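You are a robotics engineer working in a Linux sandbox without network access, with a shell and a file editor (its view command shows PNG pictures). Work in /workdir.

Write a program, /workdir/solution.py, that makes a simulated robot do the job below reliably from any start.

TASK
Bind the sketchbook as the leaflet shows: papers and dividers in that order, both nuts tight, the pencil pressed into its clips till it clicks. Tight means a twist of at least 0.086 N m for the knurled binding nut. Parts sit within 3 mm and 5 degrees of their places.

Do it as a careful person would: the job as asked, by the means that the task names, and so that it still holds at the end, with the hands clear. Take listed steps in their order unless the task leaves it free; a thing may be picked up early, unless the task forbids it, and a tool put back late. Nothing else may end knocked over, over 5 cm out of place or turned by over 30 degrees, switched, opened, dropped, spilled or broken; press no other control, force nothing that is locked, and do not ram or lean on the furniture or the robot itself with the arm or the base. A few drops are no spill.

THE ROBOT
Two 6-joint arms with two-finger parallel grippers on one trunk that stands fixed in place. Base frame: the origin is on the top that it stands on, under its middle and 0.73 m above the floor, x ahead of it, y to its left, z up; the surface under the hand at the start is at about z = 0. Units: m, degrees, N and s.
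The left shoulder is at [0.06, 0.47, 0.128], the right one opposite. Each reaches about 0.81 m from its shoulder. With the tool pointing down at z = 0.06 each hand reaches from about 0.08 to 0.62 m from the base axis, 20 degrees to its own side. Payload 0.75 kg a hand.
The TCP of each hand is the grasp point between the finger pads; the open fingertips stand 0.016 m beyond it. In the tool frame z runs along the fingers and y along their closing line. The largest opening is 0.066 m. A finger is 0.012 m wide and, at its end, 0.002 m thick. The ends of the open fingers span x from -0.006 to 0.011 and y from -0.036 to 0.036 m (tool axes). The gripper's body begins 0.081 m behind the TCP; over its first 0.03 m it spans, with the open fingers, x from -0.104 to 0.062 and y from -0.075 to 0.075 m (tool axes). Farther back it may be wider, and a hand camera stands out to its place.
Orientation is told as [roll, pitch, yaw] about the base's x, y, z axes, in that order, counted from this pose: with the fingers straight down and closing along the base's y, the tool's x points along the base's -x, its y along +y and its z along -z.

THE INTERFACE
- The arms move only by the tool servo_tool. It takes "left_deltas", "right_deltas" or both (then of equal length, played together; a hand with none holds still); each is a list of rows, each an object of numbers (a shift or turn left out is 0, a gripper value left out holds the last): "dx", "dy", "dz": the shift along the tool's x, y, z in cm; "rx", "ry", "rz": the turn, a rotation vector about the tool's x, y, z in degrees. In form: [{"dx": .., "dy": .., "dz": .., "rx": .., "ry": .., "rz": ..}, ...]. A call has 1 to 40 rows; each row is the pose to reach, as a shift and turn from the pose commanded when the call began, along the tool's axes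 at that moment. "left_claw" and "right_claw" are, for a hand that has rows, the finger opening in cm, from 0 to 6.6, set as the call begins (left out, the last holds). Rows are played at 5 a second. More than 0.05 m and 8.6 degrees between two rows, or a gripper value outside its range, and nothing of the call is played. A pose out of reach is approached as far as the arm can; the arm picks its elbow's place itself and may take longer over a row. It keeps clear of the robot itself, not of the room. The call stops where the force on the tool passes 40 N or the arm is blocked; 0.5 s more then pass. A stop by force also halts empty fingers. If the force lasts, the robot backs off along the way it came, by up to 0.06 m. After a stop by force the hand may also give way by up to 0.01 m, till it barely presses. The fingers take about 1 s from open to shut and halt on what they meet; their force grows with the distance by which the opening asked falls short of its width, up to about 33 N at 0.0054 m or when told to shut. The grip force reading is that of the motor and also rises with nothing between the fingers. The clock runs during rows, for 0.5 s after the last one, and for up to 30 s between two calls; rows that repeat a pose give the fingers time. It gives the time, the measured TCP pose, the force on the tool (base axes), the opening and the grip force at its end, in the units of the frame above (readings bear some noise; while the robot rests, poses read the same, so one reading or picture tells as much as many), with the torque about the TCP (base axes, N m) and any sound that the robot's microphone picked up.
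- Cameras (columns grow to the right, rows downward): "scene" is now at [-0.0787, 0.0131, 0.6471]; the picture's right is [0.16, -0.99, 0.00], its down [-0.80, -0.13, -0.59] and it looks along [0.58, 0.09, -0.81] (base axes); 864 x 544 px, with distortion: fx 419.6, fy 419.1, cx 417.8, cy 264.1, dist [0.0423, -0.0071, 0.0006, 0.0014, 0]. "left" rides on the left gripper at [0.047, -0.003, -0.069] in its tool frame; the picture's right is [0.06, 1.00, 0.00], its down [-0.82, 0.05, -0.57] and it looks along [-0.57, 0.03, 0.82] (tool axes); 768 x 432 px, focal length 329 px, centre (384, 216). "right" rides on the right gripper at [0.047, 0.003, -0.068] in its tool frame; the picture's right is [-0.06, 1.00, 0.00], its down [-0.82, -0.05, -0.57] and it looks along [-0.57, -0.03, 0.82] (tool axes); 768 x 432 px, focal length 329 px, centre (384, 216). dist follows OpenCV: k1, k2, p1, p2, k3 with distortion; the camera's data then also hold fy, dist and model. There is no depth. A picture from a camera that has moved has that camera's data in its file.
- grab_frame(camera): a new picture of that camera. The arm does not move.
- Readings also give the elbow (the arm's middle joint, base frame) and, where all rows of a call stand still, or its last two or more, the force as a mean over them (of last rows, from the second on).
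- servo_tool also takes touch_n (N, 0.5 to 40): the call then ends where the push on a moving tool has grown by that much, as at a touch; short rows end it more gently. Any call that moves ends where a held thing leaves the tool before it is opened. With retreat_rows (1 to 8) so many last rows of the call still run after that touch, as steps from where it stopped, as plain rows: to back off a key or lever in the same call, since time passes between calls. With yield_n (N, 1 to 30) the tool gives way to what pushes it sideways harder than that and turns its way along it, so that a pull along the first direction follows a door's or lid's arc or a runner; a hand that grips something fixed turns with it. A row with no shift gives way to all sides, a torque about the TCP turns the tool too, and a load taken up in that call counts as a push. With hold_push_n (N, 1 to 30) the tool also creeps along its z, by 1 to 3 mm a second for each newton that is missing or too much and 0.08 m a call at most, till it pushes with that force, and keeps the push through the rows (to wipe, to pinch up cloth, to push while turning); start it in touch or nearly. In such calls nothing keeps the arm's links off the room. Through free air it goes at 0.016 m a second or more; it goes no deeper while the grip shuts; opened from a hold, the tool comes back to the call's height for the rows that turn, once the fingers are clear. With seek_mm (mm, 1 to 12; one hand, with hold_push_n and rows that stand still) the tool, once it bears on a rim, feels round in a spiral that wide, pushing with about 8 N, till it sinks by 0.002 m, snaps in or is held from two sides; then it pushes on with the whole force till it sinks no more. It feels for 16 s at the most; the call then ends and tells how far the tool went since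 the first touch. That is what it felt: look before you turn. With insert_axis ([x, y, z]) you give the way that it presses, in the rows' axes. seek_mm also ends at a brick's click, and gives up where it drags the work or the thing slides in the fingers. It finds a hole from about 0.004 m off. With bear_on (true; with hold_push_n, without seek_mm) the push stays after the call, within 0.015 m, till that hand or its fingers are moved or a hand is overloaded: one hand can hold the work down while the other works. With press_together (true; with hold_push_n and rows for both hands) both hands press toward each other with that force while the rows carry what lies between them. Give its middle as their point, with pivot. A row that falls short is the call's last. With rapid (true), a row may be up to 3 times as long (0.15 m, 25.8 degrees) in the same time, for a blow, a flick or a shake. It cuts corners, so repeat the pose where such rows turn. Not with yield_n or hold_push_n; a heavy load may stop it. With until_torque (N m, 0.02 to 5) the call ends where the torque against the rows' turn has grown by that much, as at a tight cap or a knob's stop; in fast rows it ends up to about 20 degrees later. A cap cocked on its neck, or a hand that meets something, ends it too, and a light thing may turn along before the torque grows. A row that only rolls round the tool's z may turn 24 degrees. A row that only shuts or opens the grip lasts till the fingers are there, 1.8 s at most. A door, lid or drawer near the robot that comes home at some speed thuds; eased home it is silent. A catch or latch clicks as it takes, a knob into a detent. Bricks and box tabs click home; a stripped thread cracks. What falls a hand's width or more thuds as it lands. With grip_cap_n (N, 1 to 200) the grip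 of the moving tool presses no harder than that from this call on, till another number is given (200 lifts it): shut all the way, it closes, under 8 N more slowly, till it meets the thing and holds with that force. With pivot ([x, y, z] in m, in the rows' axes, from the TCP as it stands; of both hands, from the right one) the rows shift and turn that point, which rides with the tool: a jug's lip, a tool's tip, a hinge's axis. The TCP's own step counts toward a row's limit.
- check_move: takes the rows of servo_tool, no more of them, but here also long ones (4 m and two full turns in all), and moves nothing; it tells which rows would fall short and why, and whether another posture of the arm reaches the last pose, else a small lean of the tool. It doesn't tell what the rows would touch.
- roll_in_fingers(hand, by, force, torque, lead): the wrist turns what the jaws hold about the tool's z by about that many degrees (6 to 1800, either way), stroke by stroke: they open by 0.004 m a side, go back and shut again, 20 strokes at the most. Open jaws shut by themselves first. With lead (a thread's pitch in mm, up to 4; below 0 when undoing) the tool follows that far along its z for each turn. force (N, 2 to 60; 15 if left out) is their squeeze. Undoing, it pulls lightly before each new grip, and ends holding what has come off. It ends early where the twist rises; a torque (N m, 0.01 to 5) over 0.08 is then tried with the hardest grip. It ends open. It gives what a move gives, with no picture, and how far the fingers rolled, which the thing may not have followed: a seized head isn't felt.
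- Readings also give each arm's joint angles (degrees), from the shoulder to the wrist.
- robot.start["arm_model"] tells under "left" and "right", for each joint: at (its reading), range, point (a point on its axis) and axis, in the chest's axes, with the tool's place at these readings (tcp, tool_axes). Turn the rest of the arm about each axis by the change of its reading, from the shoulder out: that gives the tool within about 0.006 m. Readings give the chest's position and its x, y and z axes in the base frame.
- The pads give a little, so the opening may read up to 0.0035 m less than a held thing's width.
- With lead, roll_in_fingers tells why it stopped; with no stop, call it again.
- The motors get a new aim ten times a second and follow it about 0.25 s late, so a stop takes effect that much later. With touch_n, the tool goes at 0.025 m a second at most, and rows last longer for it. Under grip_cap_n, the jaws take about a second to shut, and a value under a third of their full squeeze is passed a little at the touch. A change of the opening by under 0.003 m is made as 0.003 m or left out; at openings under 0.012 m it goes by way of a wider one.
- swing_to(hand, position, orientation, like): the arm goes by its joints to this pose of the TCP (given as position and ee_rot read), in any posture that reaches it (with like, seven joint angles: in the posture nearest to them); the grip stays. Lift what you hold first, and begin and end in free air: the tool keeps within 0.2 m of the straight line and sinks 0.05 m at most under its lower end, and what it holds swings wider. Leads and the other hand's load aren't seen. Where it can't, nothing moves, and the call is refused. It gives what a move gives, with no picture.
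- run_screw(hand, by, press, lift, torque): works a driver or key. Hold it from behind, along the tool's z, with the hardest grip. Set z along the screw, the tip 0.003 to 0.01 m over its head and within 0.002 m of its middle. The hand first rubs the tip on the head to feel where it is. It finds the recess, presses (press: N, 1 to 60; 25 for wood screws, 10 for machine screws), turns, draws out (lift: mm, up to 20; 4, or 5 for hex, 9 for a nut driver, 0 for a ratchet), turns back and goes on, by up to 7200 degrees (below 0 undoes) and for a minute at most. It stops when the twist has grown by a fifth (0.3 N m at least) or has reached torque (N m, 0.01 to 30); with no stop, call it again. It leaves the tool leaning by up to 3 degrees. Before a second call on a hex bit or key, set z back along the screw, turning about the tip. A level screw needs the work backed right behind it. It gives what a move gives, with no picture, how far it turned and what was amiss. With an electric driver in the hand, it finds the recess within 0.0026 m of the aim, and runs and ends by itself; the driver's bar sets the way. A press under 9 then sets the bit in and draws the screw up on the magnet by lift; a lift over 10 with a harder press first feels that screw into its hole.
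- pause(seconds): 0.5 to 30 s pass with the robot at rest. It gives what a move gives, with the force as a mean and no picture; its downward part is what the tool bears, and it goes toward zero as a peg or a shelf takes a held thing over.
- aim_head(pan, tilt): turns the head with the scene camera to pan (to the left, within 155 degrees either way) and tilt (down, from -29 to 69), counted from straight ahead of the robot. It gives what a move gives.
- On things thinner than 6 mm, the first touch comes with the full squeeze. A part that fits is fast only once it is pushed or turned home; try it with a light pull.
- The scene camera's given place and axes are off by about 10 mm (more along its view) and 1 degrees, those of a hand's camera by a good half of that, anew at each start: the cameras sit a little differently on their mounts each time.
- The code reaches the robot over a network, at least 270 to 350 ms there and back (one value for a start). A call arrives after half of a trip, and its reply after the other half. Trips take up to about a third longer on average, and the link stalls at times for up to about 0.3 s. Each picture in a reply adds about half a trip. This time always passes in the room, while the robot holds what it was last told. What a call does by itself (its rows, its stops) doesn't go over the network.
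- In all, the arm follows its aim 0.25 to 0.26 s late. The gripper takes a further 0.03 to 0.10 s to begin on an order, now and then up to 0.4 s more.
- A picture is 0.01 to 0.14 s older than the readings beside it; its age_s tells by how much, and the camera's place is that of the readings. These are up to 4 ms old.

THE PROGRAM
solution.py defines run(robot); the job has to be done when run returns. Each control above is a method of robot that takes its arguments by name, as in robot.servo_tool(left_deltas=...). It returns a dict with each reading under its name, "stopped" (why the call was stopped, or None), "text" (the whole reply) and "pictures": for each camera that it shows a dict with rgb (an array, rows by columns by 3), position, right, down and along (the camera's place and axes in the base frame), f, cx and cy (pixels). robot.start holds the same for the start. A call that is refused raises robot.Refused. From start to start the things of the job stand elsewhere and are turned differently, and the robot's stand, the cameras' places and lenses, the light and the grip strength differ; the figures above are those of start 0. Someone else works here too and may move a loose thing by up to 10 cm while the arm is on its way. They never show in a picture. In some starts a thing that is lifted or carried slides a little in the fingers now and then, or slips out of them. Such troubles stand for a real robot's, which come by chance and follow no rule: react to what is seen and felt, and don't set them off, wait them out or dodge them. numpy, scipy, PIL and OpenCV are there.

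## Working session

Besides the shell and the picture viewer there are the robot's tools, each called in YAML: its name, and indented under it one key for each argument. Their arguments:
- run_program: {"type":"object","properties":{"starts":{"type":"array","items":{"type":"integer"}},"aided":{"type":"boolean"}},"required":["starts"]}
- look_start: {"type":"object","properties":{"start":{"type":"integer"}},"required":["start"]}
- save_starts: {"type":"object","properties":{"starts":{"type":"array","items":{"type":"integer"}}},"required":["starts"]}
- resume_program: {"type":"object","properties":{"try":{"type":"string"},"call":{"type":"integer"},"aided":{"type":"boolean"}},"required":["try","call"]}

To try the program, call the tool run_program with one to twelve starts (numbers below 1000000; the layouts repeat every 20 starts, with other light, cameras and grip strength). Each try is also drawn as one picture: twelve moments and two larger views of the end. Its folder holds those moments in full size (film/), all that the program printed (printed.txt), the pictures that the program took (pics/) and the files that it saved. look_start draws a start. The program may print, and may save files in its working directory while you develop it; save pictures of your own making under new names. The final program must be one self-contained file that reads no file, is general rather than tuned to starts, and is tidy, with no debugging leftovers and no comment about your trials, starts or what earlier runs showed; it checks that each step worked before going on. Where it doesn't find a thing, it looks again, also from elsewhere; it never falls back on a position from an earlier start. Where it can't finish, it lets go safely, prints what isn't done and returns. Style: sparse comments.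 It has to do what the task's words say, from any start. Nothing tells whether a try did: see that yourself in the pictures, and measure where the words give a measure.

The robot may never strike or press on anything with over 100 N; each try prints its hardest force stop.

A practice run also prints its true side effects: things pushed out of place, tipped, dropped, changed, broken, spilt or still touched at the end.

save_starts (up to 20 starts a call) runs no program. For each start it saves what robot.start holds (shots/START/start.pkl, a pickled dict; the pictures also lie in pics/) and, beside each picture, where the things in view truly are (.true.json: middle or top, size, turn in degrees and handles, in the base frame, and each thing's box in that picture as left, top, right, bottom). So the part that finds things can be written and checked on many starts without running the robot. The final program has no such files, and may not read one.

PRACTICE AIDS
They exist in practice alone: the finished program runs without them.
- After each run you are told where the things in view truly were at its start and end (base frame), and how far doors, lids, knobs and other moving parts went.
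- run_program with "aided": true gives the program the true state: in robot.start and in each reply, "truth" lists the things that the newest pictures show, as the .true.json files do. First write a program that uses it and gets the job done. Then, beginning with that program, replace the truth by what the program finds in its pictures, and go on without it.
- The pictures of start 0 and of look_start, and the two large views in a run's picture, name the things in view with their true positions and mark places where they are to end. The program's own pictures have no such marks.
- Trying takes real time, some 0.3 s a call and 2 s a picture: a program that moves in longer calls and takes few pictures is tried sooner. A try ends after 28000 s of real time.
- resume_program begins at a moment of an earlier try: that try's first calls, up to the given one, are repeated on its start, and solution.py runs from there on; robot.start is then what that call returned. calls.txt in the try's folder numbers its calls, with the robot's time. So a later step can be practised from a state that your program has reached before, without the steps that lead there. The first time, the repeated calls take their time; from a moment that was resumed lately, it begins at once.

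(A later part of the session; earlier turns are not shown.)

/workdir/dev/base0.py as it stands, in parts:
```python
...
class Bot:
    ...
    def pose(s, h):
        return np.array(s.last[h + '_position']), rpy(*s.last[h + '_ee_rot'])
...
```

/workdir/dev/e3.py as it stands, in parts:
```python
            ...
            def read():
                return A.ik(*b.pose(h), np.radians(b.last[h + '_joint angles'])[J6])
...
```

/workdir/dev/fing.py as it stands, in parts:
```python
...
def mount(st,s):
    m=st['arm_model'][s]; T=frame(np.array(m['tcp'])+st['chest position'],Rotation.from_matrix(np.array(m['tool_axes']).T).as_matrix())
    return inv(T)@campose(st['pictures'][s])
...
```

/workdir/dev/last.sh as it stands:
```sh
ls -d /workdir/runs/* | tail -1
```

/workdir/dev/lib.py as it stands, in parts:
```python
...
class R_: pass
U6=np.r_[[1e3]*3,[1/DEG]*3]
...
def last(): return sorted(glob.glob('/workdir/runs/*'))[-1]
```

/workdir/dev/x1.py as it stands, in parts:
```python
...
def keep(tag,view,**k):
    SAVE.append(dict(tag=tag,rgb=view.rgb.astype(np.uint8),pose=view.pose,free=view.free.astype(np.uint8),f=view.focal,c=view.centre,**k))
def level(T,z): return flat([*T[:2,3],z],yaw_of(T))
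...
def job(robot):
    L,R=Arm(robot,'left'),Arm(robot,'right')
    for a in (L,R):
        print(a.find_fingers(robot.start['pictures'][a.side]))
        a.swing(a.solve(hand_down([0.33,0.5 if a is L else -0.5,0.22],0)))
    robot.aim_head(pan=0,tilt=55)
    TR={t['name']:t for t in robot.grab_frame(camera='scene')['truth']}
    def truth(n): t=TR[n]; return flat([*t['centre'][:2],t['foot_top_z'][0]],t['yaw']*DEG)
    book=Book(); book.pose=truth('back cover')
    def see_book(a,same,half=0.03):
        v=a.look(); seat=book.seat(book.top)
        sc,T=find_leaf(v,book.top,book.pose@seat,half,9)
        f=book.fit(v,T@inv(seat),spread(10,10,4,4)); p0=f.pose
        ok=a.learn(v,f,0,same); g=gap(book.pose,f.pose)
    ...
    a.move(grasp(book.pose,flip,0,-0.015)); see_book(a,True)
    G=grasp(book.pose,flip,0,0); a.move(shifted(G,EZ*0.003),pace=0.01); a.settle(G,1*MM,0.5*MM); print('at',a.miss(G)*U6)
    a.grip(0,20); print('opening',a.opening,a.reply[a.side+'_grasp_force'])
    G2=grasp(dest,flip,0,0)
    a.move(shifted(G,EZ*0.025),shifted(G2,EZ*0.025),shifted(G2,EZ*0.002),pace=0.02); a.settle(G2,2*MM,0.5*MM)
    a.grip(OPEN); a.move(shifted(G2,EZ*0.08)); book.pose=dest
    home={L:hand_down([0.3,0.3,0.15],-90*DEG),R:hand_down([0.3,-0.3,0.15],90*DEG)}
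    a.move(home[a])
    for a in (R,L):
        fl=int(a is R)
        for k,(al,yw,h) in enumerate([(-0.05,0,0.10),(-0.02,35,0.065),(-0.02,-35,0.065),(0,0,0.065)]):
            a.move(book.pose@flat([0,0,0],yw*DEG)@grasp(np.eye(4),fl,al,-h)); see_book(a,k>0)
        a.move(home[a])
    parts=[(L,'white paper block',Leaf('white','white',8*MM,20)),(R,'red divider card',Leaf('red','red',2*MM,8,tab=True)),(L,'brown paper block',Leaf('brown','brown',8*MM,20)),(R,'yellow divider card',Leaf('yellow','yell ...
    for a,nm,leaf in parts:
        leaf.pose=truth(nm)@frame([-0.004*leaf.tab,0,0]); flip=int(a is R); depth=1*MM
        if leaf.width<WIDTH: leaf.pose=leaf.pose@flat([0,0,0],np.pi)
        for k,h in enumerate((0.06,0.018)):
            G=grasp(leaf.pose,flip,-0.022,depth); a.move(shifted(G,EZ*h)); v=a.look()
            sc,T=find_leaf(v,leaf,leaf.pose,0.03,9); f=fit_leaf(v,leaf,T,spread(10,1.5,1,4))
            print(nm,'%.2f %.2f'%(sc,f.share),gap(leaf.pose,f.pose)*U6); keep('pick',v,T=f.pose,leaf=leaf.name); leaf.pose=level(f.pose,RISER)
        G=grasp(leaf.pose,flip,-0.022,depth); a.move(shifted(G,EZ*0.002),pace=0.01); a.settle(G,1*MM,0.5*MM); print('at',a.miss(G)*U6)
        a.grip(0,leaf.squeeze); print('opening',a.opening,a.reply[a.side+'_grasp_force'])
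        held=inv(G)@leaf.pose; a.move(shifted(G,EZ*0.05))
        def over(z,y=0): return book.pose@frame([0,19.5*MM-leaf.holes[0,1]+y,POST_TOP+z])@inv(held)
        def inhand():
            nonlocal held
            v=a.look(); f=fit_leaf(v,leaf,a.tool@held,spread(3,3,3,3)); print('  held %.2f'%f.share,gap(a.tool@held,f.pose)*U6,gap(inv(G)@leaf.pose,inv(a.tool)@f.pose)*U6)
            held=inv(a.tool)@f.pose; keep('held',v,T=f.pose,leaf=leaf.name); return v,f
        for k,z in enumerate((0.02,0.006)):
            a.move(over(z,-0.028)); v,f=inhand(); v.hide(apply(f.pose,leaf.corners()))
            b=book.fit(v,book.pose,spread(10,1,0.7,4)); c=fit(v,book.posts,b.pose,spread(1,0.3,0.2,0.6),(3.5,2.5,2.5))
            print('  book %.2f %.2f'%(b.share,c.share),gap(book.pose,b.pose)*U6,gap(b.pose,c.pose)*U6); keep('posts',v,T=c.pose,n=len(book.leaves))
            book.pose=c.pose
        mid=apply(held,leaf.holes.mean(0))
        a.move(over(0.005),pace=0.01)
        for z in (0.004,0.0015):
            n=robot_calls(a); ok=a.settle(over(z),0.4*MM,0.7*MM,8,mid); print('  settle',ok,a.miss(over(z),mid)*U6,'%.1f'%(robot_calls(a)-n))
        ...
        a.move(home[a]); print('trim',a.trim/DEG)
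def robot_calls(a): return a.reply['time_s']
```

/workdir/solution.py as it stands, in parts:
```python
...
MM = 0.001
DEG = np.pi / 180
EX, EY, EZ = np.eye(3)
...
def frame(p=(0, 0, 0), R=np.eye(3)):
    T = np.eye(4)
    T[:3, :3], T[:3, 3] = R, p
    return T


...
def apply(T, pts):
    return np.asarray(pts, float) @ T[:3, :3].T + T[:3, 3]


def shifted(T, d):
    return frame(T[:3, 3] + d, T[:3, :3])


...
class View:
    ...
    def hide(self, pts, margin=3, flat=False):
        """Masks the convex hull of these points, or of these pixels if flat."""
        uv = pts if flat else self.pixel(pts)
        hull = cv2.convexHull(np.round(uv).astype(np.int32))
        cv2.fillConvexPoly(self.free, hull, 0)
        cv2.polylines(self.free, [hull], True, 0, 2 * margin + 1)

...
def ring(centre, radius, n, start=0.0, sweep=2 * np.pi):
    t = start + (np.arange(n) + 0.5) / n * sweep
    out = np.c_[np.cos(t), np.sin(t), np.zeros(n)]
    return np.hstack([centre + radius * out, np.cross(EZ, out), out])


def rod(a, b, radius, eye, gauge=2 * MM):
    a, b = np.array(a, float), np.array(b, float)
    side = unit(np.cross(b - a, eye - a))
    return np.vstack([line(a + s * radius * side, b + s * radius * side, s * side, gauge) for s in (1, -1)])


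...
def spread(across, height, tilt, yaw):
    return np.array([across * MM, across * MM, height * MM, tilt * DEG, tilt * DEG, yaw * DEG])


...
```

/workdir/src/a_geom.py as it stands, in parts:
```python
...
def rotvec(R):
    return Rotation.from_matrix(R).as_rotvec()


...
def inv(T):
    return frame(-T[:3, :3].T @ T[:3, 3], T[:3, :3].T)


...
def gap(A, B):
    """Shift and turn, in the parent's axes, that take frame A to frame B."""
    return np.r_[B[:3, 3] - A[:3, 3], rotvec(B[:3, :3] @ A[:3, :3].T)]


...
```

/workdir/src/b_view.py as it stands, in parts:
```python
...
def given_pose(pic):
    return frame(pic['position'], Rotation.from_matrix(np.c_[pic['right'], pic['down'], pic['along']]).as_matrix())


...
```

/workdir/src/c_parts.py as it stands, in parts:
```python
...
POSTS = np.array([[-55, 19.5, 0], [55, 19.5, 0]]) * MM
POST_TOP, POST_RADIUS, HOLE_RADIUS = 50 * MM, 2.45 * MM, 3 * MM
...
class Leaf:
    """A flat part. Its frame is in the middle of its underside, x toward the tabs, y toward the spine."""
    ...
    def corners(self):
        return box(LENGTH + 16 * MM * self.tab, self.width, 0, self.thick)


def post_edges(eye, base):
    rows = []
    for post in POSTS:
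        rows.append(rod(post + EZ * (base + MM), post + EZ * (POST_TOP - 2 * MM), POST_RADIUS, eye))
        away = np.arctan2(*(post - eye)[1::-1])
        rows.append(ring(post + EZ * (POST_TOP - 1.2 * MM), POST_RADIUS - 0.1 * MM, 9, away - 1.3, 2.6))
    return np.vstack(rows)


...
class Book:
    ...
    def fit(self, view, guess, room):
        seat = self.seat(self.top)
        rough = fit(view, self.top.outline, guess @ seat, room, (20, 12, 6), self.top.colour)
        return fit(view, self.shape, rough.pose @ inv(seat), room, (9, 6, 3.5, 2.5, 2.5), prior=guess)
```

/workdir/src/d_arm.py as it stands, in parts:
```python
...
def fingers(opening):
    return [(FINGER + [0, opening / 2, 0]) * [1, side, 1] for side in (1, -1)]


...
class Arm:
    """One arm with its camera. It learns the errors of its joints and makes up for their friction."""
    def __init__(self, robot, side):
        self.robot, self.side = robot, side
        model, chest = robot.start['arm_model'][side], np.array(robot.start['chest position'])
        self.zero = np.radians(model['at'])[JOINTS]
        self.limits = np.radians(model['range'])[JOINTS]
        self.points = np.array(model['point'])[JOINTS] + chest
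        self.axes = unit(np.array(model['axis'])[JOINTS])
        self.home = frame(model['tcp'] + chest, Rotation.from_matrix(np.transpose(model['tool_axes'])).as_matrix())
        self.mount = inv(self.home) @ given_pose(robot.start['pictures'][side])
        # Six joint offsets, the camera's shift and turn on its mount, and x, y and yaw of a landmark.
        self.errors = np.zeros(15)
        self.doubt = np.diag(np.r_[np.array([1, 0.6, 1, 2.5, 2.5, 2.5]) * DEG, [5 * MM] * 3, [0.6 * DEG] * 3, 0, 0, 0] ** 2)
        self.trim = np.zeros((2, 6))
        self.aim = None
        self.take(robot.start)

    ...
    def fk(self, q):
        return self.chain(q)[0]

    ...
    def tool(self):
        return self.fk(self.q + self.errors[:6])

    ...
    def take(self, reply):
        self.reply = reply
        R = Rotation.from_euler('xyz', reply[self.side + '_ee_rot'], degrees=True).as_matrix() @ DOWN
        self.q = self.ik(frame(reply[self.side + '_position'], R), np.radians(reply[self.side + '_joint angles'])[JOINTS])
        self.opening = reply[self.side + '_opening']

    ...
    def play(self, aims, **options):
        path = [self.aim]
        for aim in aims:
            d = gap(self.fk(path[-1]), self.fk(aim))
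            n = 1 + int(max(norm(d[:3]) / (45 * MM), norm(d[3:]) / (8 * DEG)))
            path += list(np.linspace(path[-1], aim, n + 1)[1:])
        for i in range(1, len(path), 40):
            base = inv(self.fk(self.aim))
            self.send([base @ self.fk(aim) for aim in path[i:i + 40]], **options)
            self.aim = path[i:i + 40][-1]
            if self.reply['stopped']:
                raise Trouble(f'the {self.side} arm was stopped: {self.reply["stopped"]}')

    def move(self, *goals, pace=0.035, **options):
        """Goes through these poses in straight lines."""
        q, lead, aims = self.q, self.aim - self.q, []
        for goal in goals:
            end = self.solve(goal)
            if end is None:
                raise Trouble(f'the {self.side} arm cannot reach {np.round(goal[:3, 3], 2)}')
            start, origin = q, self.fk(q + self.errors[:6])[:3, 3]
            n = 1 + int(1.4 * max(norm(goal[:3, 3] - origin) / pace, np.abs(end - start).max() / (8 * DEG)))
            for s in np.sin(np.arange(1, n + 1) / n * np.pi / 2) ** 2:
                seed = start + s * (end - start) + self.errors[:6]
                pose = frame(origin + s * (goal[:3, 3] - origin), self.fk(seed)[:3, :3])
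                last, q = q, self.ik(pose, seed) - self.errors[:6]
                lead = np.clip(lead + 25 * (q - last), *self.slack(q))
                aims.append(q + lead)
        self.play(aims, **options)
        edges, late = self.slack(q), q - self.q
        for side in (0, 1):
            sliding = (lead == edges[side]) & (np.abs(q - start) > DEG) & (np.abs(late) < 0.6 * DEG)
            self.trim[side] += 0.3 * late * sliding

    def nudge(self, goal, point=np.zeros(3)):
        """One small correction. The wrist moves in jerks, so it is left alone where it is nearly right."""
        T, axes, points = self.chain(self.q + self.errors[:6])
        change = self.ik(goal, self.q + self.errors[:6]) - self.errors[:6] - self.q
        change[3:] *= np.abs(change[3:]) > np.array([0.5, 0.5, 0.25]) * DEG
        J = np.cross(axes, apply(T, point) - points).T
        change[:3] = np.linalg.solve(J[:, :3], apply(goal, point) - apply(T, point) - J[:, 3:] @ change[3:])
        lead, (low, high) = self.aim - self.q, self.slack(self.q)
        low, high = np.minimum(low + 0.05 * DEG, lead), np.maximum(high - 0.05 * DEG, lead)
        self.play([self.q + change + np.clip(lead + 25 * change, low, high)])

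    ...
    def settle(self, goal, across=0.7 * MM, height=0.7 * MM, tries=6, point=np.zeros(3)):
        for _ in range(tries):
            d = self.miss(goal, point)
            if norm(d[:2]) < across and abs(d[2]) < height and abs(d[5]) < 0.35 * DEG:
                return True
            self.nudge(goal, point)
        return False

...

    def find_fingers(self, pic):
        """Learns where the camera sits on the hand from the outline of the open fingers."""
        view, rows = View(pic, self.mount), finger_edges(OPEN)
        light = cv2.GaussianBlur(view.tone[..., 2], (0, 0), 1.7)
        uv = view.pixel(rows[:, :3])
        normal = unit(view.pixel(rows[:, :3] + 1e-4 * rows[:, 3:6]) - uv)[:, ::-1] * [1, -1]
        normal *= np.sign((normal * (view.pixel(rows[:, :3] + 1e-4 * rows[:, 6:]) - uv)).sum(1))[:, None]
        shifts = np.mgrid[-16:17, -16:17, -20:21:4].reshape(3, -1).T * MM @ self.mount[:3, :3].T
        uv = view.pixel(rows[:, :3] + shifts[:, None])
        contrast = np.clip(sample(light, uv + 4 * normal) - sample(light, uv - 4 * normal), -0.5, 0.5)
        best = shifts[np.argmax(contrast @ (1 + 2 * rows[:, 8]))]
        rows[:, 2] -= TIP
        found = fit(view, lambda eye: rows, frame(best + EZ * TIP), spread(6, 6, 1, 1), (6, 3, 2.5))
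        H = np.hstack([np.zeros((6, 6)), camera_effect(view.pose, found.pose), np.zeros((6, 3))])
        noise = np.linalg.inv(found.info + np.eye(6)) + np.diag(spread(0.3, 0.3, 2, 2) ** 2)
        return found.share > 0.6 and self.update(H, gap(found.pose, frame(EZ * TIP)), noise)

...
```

View /workdir/v/a.png

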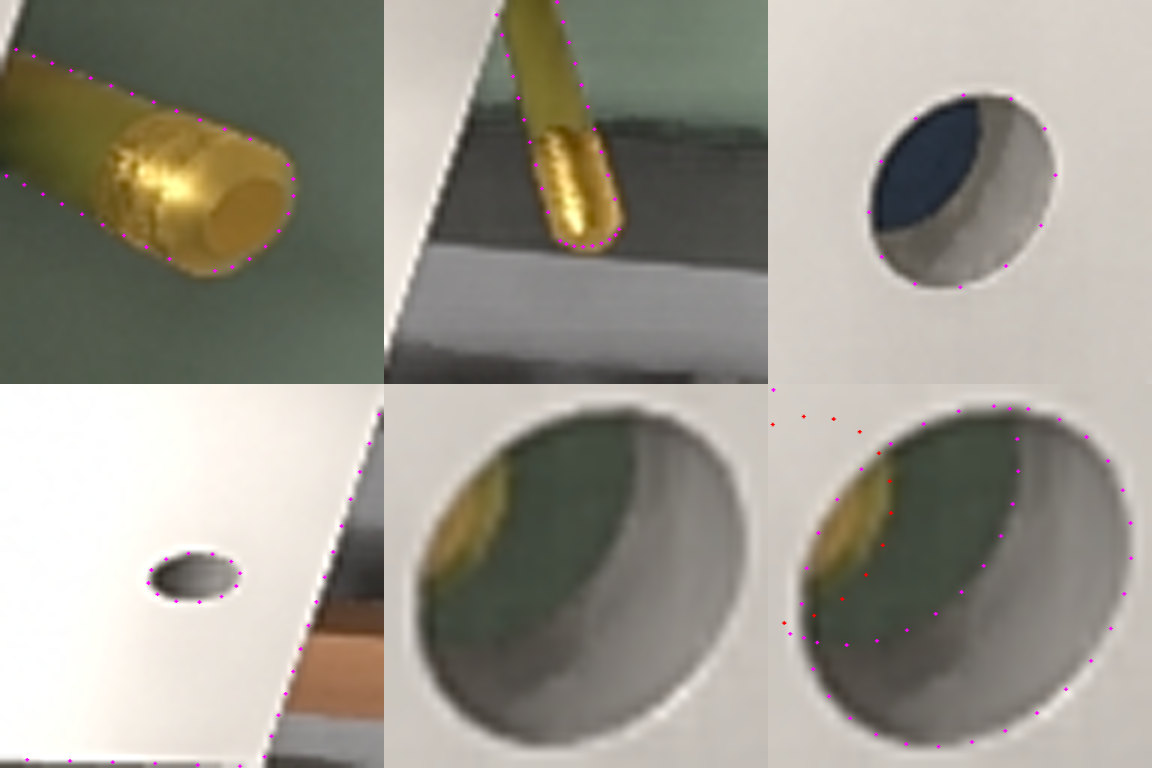

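```bash
cd /workdir; cat > dev/t8.py <<'EOF'
exec(open('/workdir/dev/lib.py').read())
np.set_printoptions(precision=5,suppress=True)
for i in (2,3,4):
    r=R_(); r.start=pickle.load(open(f'/workdir/shots/{i}/start.pkl','rb'))
    for s in ('left','right'):
        a=Arm(r,s); print(r.start['arm_model'][s]['tcp'],r.start[s+'_position'],a.mount[:3,3],gap(a.home,a.tool)*U6,r.start['pictures'][s]['position'],r.start['pictures'][s]['along'])
S=pickle.load(open(last()+'/views.pkl','rb'))
p=[d for d in S if d['tag']=='posts'][-1]; h=[d for d in S if d['tag']=='held']
print(p['T'],h[-1]['T'],h[-2]['T'])
EOF
python3 dev/t8.py; tail -22 runs/008_start2/calls.txt | cut -c1-250; cat runs/008_start2/pics/077_left.json
```

```text
[0.2868, 0.0449, 0.136] [0.2867, 0.0451, 0.2642] [ 0.04596 -0.00307 -0.06854] [ 0.1      0.1      0.1     -0.00473  0.01603  0.01199] [0.2411 0.0411 0.3329] [ 0.5688  0.0456 -0.8212]
[0.3032, -0.1833, 0.1663] [0.3034, -0.1831, 0.2943] [ 0.04664  0.00297 -0.06907] [ 0.4      0.1     -0.1      0.02139 -0.0005   0.00657] [ 0.2566 -0.1796  0.3636] [ 0.5714 -0.0407 -0.8197]
[0.3618, 0.2093, 0.0827] [0.3617, 0.2093, 0.2106] [ 0.04911 -0.00206 -0.06737] [-0.1      0.      -0.2     -0.0321  -0.02152 -0.04393] [0.3133 0.2069 0.2786] [ 0.5676  0.0365 -0.8225]
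[0.3326, -0.1222, 0.0819] [0.3326, -0.1223, 0.21] [ 0.04713  0.00309 -0.06907] [-0.      -0.1     -0.       0.00385 -0.0417  -0.01554] [ 0.286  -0.1186  0.2794] [ 0.5686 -0.0427 -0.8215]
[0.3482, 0.0652, 0.081] [0.3482, 0.0651, 0.209] [ 0.04637 -0.00305 -0.06892] [ 0.1     -0.1      0.1     -0.0127   0.00121  0.01256] [0.3022 0.0615 0.2781] [ 0.5668  0.0414 -0.8228]
[0.3677, -0.1989, 0.0819] [0.3678, -0.1991, 0.2098] [ 0.04669  0.00295 -0.06886] [ 0.2     -0.2     -0.       0.03782  0.02671  0.00725] [ 0.3216 -0.1955  0.2791] [ 0.5644 -0.0401 -0.8246]
[[ 0.02149  0.99977  0.00054  0.25123]
 [-0.99976  0.02149 -0.00355  0.02233]
 [-0.00356 -0.00047  0.99999  0.00028]
 [ 0.       0.       0.       1.     ]] [[ 0.03109  0.99827 -0.04994  0.25328]
 [-0.9995   0.03079 -0.00682  0.02265]
 [-0.00527  0.05013  0.99873  0.04899]
 [ 0.       0.       0.       1.     ]] [[ 0.02069  0.99978 -0.00225  0.22414]
 [-0.99976  0.02068 -0.00753  0.02385]
 [-0.00748  0.0024   0.99997  0.05581]
 [ 0.       0.       0.       1.     ]]
42 76.0 s servo_tool
43 77.0 s servo_tool
44 78.1 s servo_tool
45 80.5 s servo_tool
46 81.7 s servo_tool
47 85.2 s servo_tool
48 85.4 s grab_frame
49 86.7 s servo_tool
50 86.9 s grab_frame
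51 88.8 s servo_tool
52 89.8 s servo_tool
53 90.8 s servo_tool
54 91.9 s servo_tool
55 92.9 s servo_tool
56 93.9 s servo_tool
57 94.9 s servo_tool
58 95.9 s servo_tool
59 96.9 s servo_tool
60 97.9 s servo_tool
61 98.9 s servo_tool
62 99.2 s grab_frame
63 102.7 s servo_tool
{"position": [0.2366, 0.0867, 0.1317], "right": [0.9945, 0.0853, -0.0612], "down": [0.1049, -0.7905, 0.6034], "along": [0.0031, -0.6065, -0.7951], "f": 329.1, "cx": 384.0, "cy": 216.0, "age_s": 0.023}
```

```bash
cd /workdir; cat > dev/t8.py <<'EOF'
exec(open('/workdir/dev/lib.py').read())
np.set_printoptions(precision=5,suppress=True)
for i in (1,2,4,9):
    d=pickle.load(open(f'/workdir/runs/005_start{i}/data.pkl','rb')); r=R_(); r.start=d['start']
    for s in('left','right'):
        a=Arm(r,s); M=[inv(a.fk(x['q']))@given_pose(x['pic']) for x in d['D'] if x['side']==s]
        v=np.array([np.r_[m[:3,3]*1e3,rotvec(m[:3,:3])] for m in M]); print(i,s,np.median(v,0),v.std(0)[:3])
EOF
python3 dev/t8.py
```

```text
1 left [ 46.61549  -2.07018 -68.67271  -0.48954  -0.46066   1.45935] [0.28339 0.58193 0.26594]
1 right [ 47.01946   2.96474 -69.12085  -0.47034  -0.49729   1.57415] [0.18881 0.56883 0.45003]
2 left [ 46.42054  -3.00892 -68.77354  -0.49034  -0.46125   1.45818] [0.33038 0.70727 0.57745]
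2 right [ 46.92937   2.90998 -69.20232  -0.4696   -0.49742   1.57319] [0.27603 0.33655 0.35814]
4 left [ 46.85437  -2.41143 -68.65656  -0.48925  -0.46359   1.45892] [0.29254 0.43689 0.2739 ]
4 right [ 46.96897   2.72346 -68.97395  -0.46883  -0.49613   1.57456] [0.25684 0.32226 0.42441]
9 left [ 46.58931  -2.44031 -68.60403  -0.49103  -0.46061   1.46077] [0.29485 0.63778 0.27239]
9 right [ 47.0497    2.73317 -69.11728  -0.46875  -0.49912   1.57453] [0.33826 0.39145 0.39147]
```

```bash
cd /workdir; python3 - <<'EOF'
s=open('src/d_arm.py').read()
s=s.replace("        self.mount = inv(self.home) @ given_pose(robot.start['pictures'][side])\n","        self.mount = None\n")
s=s.replace('''    def find_fingers(self, pic):
        """Learns where the camera sits on the hand from the outline of the open fingers."""
        view, rows''','''    def find_fingers(self):
        """Learns where the camera sits on the hand from the outline of the open fingers."""
        self.take(self.robot.pause(seconds=1.5))
        pic = self.robot.grab_frame(camera=self.side)['pictures'][self.side]
        self.mount = inv(self.fk(self.q)) @ given_pose(pic)
        view, rows''')
s=s.replace("        self.play(aims, **options)\n        edges","        self.play(aims + aims[-1:] * 2, **options)\n        edges")
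s=s.replace("""        low, high = np.minimum(low + 0.05 * DEG, lead), np.maximum(high - 0.05 * DEG, lead)
        self.play([self.q + change + np.clip(lead + 25 * change, low, high)])""","""        low, high = np.clip(lead, low - 0.25 * DEG, low + 0.05 * DEG), np.clip(lead, high - 0.05 * DEG, high + 0.25 * DEG)
        self.play([self.q + change + np.clip(lead + 25 * change, low, high)] * 2)""")
s=s.replace("""            if self.reply['stopped']:
""","""            if self.reply['stopped']:
                self.aim = self.q
""")
open('src/d_arm.py','w').write(s)
s=open('src/c_parts.py').read()
s=s.replace("rod(post + EZ * (base + MM), post + EZ * (POST_TOP - 2 * MM), POST_RADIUS, eye)","rod(post + EZ * (base + MM), post + EZ * (POST_TOP - 2.5 * MM), POST_RADIUS, eye)")
s=s.replace("""        away = np.arctan2(*(post - eye)[1::-1])
        rows.append(ring(post + EZ * (POST_TOP - 1.2 * MM), POST_RADIUS - 0.1 * MM, 9, away - 1.3, 2.6))
""","""        away = np.arctan2(*(post - eye)[1::-1])
        rows.append(ring(post + EZ * POST_TOP, 1.4 * MM, 5, away - 0.8, 1.6))
""")
open('src/c_parts.py','w').write(s)
s=open('dev/x1.py').read()
s=s.replace("        print(a.find_fingers(robot.start['pictures'][a.side]))\n","")
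s=s.replace("    robot.aim_head","    for a in (L,R): print(a.find_fingers(),a.mount[:3,3]*1e3)\n    robot.aim_head")
s=s.replace("for a in (R,L):\n        fl","for a in (L,):\n        fl").replace("Leaf('white','white',8*MM,20)","Leaf('white','white',8*MM,200)").replace("depth=1*MM","depth=2*MM")
i=s.index("        for k,z in enumerate((0.02,0.006)):"); j=s.index("def robot_calls")
s=s[:i]+'''        def sight(z):
            a.move(over(z,-0.028)); v,f=inhand(); v.hide(apply(f.pose,leaf.corners()))
            b=book.fit(v,book.pose,spread(10,1,0.7,4))
            print('  book %.2f'%(b.share),gap(book.pose,b.pose)*U6); keep('posts',v,T=b.pose,n=len(book.leaves))
            book.pose=level(b.pose,b.pose[2,3])
        sight(0.02)
        for off in ([0,0],[0.8,0],[0,0.8],[-1.3,0],[0,-1.3],[1.3,0],[0,1.3],[1.8,0],[0,-1.8],[0,0]):
            sight(0.006); print('OFFSET',off)
            mid=apply(held,leaf.holes.mean(0))
            def tgt(z): return book.pose@frame([off[0]*MM,off[1]*MM,POST_TOP+z])@inv(held)
            def where(): return (apply(inv(book.pose)@a.tool@held,leaf.holes)-POSTS-EZ*POST_TOP).ravel()*1e3
            a.move(tgt(0.005),pace=0.01)
            for z in (0.0035,0.0015):
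                n=robot_calls(a); ok=a.settle(tgt(z),0.4*MM,0.7*MM,8,mid); print('  settle',ok,where(),'%.1f'%(robot_calls(a)-n))
            for z in (0,-0.0015,-0.003,-0.0045):
                a.nudge(tgt(z),mid); print('  down',z,where())
            v,f=inhand(); print('  seen',where())
            a.move(shifted(a.tool,EZ*0.012),pace=0.01)
        return
'''+s[j:]
open('dev/x1.py','w').write(s)
EOF
cat src/*.py dev/x1.py > solution.py
```

```text
(no output)
```

run_program:
  starts: [2]
  aided: true

```text
start 2: the program ran to its end; ended at 296 s after 219 calls; force stops 0; side effects: book white is still touched; picture: runs/009_start2/film.png
truly, at the start (base frame, m): back cover middle [0.319, -0.018, 0.025], turned -166.0 degrees; white paper block middle [0.344, 0.305, 0.03], turned -90.0 degrees; red divider card middle [0.32, -0.248, 0.027], turned -95.0 degrees; brown paper block middle [0.431, 0.305, 0.03], turned -90.0 degrees; yellow divider card middle [0.233, -0.24, 0.027], turned -95.0 degrees; black paper block middle [0.257, 0.305, 0.03], turned -90.0 degrees; front cover middle [0.407, -0.256, 0.033], turned -95.0 degrees; walnut spine strip middle [0.332, -0.124, 0.028], turned -5.0 degrees; knurled binding nut middle [0.245, 0.18, 0.025], turned -90.0 degrees; knurled binding nut middle [0.3, 0.18, 0.025], turned -90.0 degrees; orange pocket pencil middle [0.405, 0.18, 0.029], turned 0.0 degrees; cover parts board middle [0.328, -0.22, 0.016], turned -95.0 degrees; paper parts board middle [0.35, 0.275, 0.016], turned -90.0 degrees; leaflet middle [0.618, -0.011, 0.133], turned -90.0 degrees
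truly, at the end (base frame, m): back cover middle [0.239, 0.016, 0.025], turned -92.0 degrees; white paper block middle [0.239, 0.016, 0.058], turned -92.0 degrees; red divider card middle [0.32, -0.248, 0.027], turned -95.0 degrees; yellow divider card middle [0.233, -0.24, 0.027], turned -95.0 degrees; black paper block middle [0.257, 0.305, 0.03], turned -90.0 degrees; front cover middle [0.407, -0.256, 0.033], turned -95.0 degrees; walnut spine strip middle [0.332, -0.124, 0.028], turned -5.0 degrees; knurled binding nut middle [0.245, 0.18, 0.025], turned -90.0 degrees; knurled binding nut middle [0.3, 0.18, 0.025], turned -90.0 degrees; orange pocket pencil middle [0.405, 0.18, 0.029], turned 0.0 degrees; cover parts board middle [0.328, -0.22, 0.016], turned -95.0 degrees; paper parts board middle [0.35, 0.275, 0.016], turned -90.0 degrees; leaflet middle [0.618, -0.011, 0.133], turned -90.0 degrees
]
  held 0.99 [-0.03 -0.6  -0.38  0.93 -0.38  0.02] [ 2.29  0.09  9.19 -1.19 22.73  0.24]
  seen [3.11 1.85 0.59 3.11 1.86 0.  ]
  held 0.92 [ 0.03  0.41  0.13 -0.21  0.22 -0.01] [ 2.61  0.12  8.91 -0.97 22.52  0.2 ]
  book 0.48 [ 0.56 -0.37  0.17 -0.16  0.02 -0.51]
OFFSET [0, 1.3]
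  settle True [0.11 1.37 3.21 0.11 0.85 3.33] 1.3
  settle True [-0.04  1.41  1.68 -0.04  1.4   1.05] 1.2
  down 0 [0.54 2.16 1.21 0.53 2.   1.56]
  down -0.0015 [0.57 2.   0.9  0.57 1.64 1.24]
  down -0.003 [0.7  2.07 0.84 0.7  1.7  1.37]
  down -0.0045 [0.82 2.04 0.73 0.82 1.57 1.44]
  held 0.98 [-0.06 -0.35 -0.26  0.64 -0.3  -0.01] [ 2.39  0.07  9.29 -1.26 23.16  0.27]
  seen [0.62 2.94 0.65 0.62 2.43 0.11]
  held 0.99 [ 0.01 -0.03 -0.01 -0.03  0.09 -0.01] [ 2.36  0.08  9.31 -1.17 23.12  0.26]
  book 0.56 [-0.37  0.69  0.04 -0.03 -0.02 -0.03]
OFFSET [1.8, 0]
  settle True [ 1.8  -0.18  3.96  1.8  -0.32  3.52] 1.2
  settle True [ 1.45  0.03  1.22  1.45 -0.17  1.57] 4.8
  down 0 [ 1.54 -0.1   1.12  1.54 -0.55  1.27]
  down -0.0015 [ 2.1   0.07  1.07  2.1  -0.26  1.23]
  down -0.003 [ 2.57  0.4  -0.02  2.56  0.79  0.56]
  down -0.0045 [ 2.59  0.44 -1.52  2.58  0.69 -1.12]
  held 0.98 [-0.09  0.46 -2.14  5.22 -0.2  -0.18] [ 3.63  0.03 11.09 -1.29 28.34  0.43]
  seen [ 1.87  1.53  0.77  1.45  1.39 -8.82]
  held 0.94 [-0.   -0.   -0.2   0.55  0.08 -0.04] [ 3.73  0.03 11.27 -1.19 28.89  0.44]
  book 0.65 [-0.57  0.61  0.02 -0.04 -0.01 -0.22]
OFFSET [0, -1.8]
  settle True [ 0.11 -1.67  3.54  0.11 -2.07  3.21] 1.3
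  settle False [ 0.57 -0.95  2.28  0.57 -1.22  2.53] 9.6
  down 0 [-0.02 -2.82  0.87 -0.02 -3.1   0.58]
  down -0.0015 [ 0.18 -1.84  1.17  0.18 -2.43  1.23]
  down -0.003 [ 0.94 -0.78  0.5   0.93 -1.05  1.16]
  down -0.0045 [ 0.41 -0.97 -2.57  0.41 -0.83 -2.05]
  held 0.99 [ 0.04 -0.04  0.95 -1.79 -0.13  0.08] [ 3.22  0.05 10.46 -1.37 27.11  0.41]
  seen [-0.29 -0.42 -4.06 -0.37 -0.26 -0.01]
  held 0.98 [ 0.03 -0.05  0.24 -0.51  0.09  0.02] [ 3.07  0.07 10.26 -1.29 26.59  0.37]
  book 0.89 [-0.76  0.95  0.43  0.38 -0.1   0.12]
OFFSET [0, 0]
  settle False [-0.19 -0.85  3.17 -0.19 -0.71  3.03] 9.6
  settle False [-0.42  0.44  1.7  -0.42  1.11  1.97] 10.1
  down 0 [0.4  0.14 1.17 0.4  0.03 1.41]
  down -0.0015 [1.   1.05 0.26 1.   0.66 0.29]
  down -0.003 [ 0.6   1.19 -3.87  0.6   1.17 -3.79]
  down -0.0045 [-0.06  0.27 -5.18 -0.06  0.45 -5.64]
  held 0.93 [ 0.06  1.72 -0.14  0.58  0.07  0.01] [ 4.67  0.11  9.63 -1.21 27.17  0.34]
  seen [-2.56  1.17 -5.54 -2.57  1.26 -7.04]
```

```bash
cd /workdir; head -100 $(sh dev/last.sh)/printed.txt | cut -c1-150
```

```text
True [ 45.98  -2.98 -68.79]
True [ 46.8    2.83 -69.1 ]
book 0.88 0.89 True [ 1.47 -1.19 -1.38] [-2.09  4.47  0.14 -0.03 -0.02  3.36] [-0.08  0.07  0.08  1.68 -0.5  -0.01  3.67 -4.61  7.25  0.14  0.11  0.09
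book 0.90 0.96 True [0.27 0.04 0.11] [ 0.51 -1.22  0.11  0.    0.06 -2.1 ] [-0.09  0.1   0.05  1.69 -0.48  2.03  3.82 -4.71  7.26  0.07  0.01  0.15]
at [-0.87  0.46  0.13  0.2  -0.29 -0.16]
opening 0.0552 17.9
book 0.85 0.93 True [ 2.06 -1.97  3.84] [ 9.87  6.8   0.75 -0.    0.09 -2.23] [ 0.18 -0.02 -0.03 -4.12  0.3  -0.02 -1.8  -1.99  6.46  0.13  0.19  0.14
book 0.93 0.90 True [1.96 0.43 0.16] [ 3.41 -1.78  0.43  0.17  0.08  1.28] [-0.21  0.26 -0.16 -3.89  0.09  0.83 -1.96 -2.35  6.46 -0.13  0.32  0.18]
book 0.93 0.89 True [-0.44 -0.37  0.35] [ 4.03  1.47 -0.3  -0.06  0.29  0.62] [-0.43  0.2  -0.11 -4.31  0.17  1.22 -1.68 -2.29  6.56 -0.21  0.11  0.  
book 0.93 0.97 True [-0.12 -0.3   0.08] [-0.35  0.4  -0.03 -0.25  0.06 -0.07] [-0.36  0.18 -0.1  -4.36  0.19  1.35 -1.69 -2.26  6.57 -0.19  0.1  -0.01
white paper block 0.91 1.00 [ 4.97 14.38 -0.    0.3   0.29  0.87]
white paper block 0.77 1.00 [-0.04 -0.69 -0.17  0.36  0.29 -0.04]
at [ 0.77  0.04 -0.46 -0.04  0.12  0.02]
opening 0.0552 26.1
  held 1.00 [ 0.   -1.01 -1.65  2.72  0.35  0.04] [-1.01  0.01  1.65  0.36  2.72 -0.04]
  book 0.95 [ 0.21 -0.48 -0.27  0.1   0.06 -0.47]
  held 1.00 [-0.    0.    0.   -0.   -0.08  0.  ] [-1.01  0.01  1.65  0.28  2.72 -0.04]
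  book 0.94 [-0.06 -0.12  0.05  0.01  0.12  0.03]
OFFSET [0, 0]
  settle True [-0.05  0.28  4.24 -0.05  0.09  3.95] 1.3
  settle True [-0.25  0.17  1.07 -0.25 -0.09  1.  ] 2.4
  down 0 [-0.37 -0.02  0.64 -0.37 -0.28  0.38]
  down -0.0015 [-0.07 -0.03  0.75 -0.07  0.32  0.36]
  down -0.003 [ 0.48  0.11 -2.2   0.48 -0.99 -2.08]
  down -0.0045 [ 0.48  0.03 -2.66  0.48 -0.9  -2.35]
  held 0.98 [ 0.06  0.53 -2.22  5.51 -0.63  0.04] [-0.37  0.03  3.84 -0.22  8.24 -0.02]
  seen [-0.41  1.12  0.48 -0.9   0.18 -9.86]
  held 1.00 [ 0.01 -0.   -0.03  0.06  0.1   0.01] [-0.37  0.04  3.86 -0.12  8.3  -0.04]
  book 0.90 [-0.04  1.45 -0.93  0.47  0.34  0.04]
OFFSET [0.8, 0]
  settle True [1.19 0.07 2.86 1.19 0.09 3.34] 7.3
  settle True [ 0.92 -0.01  1.35  0.92 -0.21  1.22] 2.4
  down 0 [1.33 0.29 1.28 1.33 0.07 1.34]
  down -0.0015 [2.19 0.69 0.78 2.18 0.49 1.63]
  down -0.003 [2.36 0.84 0.27 2.35 0.45 1.31]
  down -0.0045 [2.49 0.83 0.2  2.48 0.42 1.43]
  held 1.00 [ 0.11  0.14 -0.05  0.94 -0.78  0.14] [-0.22  0.15  3.9  -0.89  9.26 -0.11]
  seen [1.61 1.64 1.02 1.6  1.39 0.35]
  held 1.00 [-0.12  0.35 -2.3   4.06  0.51 -0.14] [ 0.49  0.06  6.12 -0.3  13.31 -0.03]
  book 0.84 [ 0.41 -0.93 -0.75  0.11  0.4  -0.33]
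OFFSET [0, 0.8]
  settle True [-0.22  0.58  3.33 -0.22  0.53  3.47] 7.2
  settle True [0.12 1.23 1.83 0.12 1.06 1.98] 8.6
  down 0 [0.14 1.15 1.78 0.14 1.01 1.94]
  down -0.0015 [0.85 0.82 1.77 0.85 0.65 1.35]
  down -0.003 [2.19 1.25 1.08 2.18 1.1  2.02]
  down -0.0045 [2.26 1.32 0.9  2.25 1.17 2.24]
  held 0.93 [ 0.1   0.61 -0.08  0.95 -0.46  0.1 ] [ 1.11  0.14  6.05 -0.75 14.27 -0.07]
  seen [0.73 2.23 1.68 0.73 2.08 1.1 ]
  held 0.98 [-0.02 -0.48  0.05 -0.12 -0.01  0.01] [ 0.63  0.14  6.12 -0.76 14.15 -0.07]
  book 0.83 [-0.34 -0.21  0.08  0.37  0.01  0.22]
OFFSET [-1.3, 0]
  settle True [-1.32  0.06  3.31 -1.32  0.37  3.58] 2.4
  settle True [-1.16 -0.33  1.57 -1.16  0.06  1.66] 8.5
  down 0 [-1.21  0.23  1.62 -1.21  0.86  1.73]
  down -0.0015 [-0.65  0.04  1.41 -0.65  0.7   1.72]
  down -0.003 [-0.26 -0.12 -0.83 -0.26 -0.59 -0.18]
  down -0.0045 [ 0.08  0.2  -1.79  0.08  0.27 -0.91]
  held 0.98 [-0.09  0.63 -2.75  6.74 -0.47 -0.25] [ 1.93  0.06  8.63 -1.09 20.9   0.19]
  seen [ -1.07   1.31   1.7   -1.74   0.86 -10.43]
  held 0.94 [ 0.05  0.88 -0.03  0.19  0.24 -0.03] [ 2.76  0.1   8.35 -0.84 21.09  0.17]
  book 0.82 [ 0.51  1.14  0.56  0.11 -0.16  0.79]
OFFSET [0, -1.3]
  settle False [ 0.14 -1.81  3.36  0.14 -2.63  3.64] 9.7
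  settle True [ 0.09 -1.15  1.76  0.09 -1.12  1.52] 2.4
  down 0 [ 0.12 -0.16  1.3   0.12 -0.45  1.02]
  down -0.0015 [0.71 0.42 0.8  0.71 0.2  1.32]
  down -0.003 [ 0.91  0.49  0.68  0.9  -0.05  1.37]
  down -0.0045 [ 1.07  0.42  0.61  1.06 -0.34  1.49]
  held 0.91 [ 0.02  0.15 -0.24  0.7  -0.05 -0.  ] [ 2.98  0.12  8.51 -0.88 21.79  0.18]
  seen [0.4  1.44 0.58 0.39 0.62 0.11]
  held 0.92 [-0.   -0.3   0.01  0.01  0.07 -0.01] [ 2.7   0.12  8.61 -0.81 21.8   0.18]
  book 0.89 [-0.11 -0.21 -0.24  0.44  0.02  0.01]
OFFSET [1.3, 0]
  settle False [1.84 1.04 4.67 1.84 1.18 5.16] 9.8
  settle True [ 1.61  0.02  1.25  1.61 -0.45  0.96] 3.6
  down 0 [1.88 0.13 1.26 1.88 0.4  1.2 ]
  down -0.0015 [3.02 0.96 0.77 3.02 1.37 1.49]
  down -0.003 [3.22 0.96 0.69 3.21 1.22 1.79]
  down -0.0045 [3.24 1.1  0.59 3.23 1.17 1.67]
  held 0.99 [-0.03 -0.6  -0.38  0.93 -0.38  0.02] [ 2.29  0.09  9.19 -1.19 22.73  0.24]
  seen [3.11 1.85 0.59 3.11 1.86 0.  ]
  held 0.92 [ 0.03  0.41  0.13 -0.21  0.22 -0.01] [ 2.61  0.12  8.91 -0.97 22.52  0.2 ]
  book 0.48 [ 0.56 -0.37  0.17 -0.16  0.02 -0.51]
OFFSET [0, 1.3]
  settle True [0.11 1.37 3.21 0.11 0.85 3.33] 1.3
  settle True [-0.04  1.41  1.68 -0.04  1.4   1.05] 1.2
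  down 0 [0.54 2.16 1.21 0.53 2.   1.56]
  down -0.0015 [0.57 2.   0.9  0.57 1.64 1.24]
  down -0.003 [0.7  2.07 0.84 0.7  1.7  1.37]
  down -0.0045 [0.82 2.04 0.73 0.82 1.57 1.44]
  held 0.98 [-0.06 -0.35 -0.26  0.64 -0.3  -0.01] [ 2.39  0.07  9.29 -1.26 23.16  0.27]
  seen [0.62 2.94 0.65 0.62 2.43 0.11]
  held 0.99 [ 0.01 -0.03 -0.01 -0.03  0.09 -0.01] [ 2.36  0.08  9.31 -1.17 23.12  0.26]
  book 0.56 [-0.37  0.69  0.04 -0.03 -0.02 -0.03]
OFFSET [1.8, 0]
  settle True [ 1.8  -0.18  3.96  1.8  -0.32  3.52] 1.2
  settle True [ 1.45  0.03  1.22  1.45 -0.17  1.57] 4.8
  down 0 [ 1.54 -0.1   1.12  1.54 -0.55  1.27]
  down -0.0015 [ 2.1   0.07  1.07  2.1  -0.26  1.23]
```

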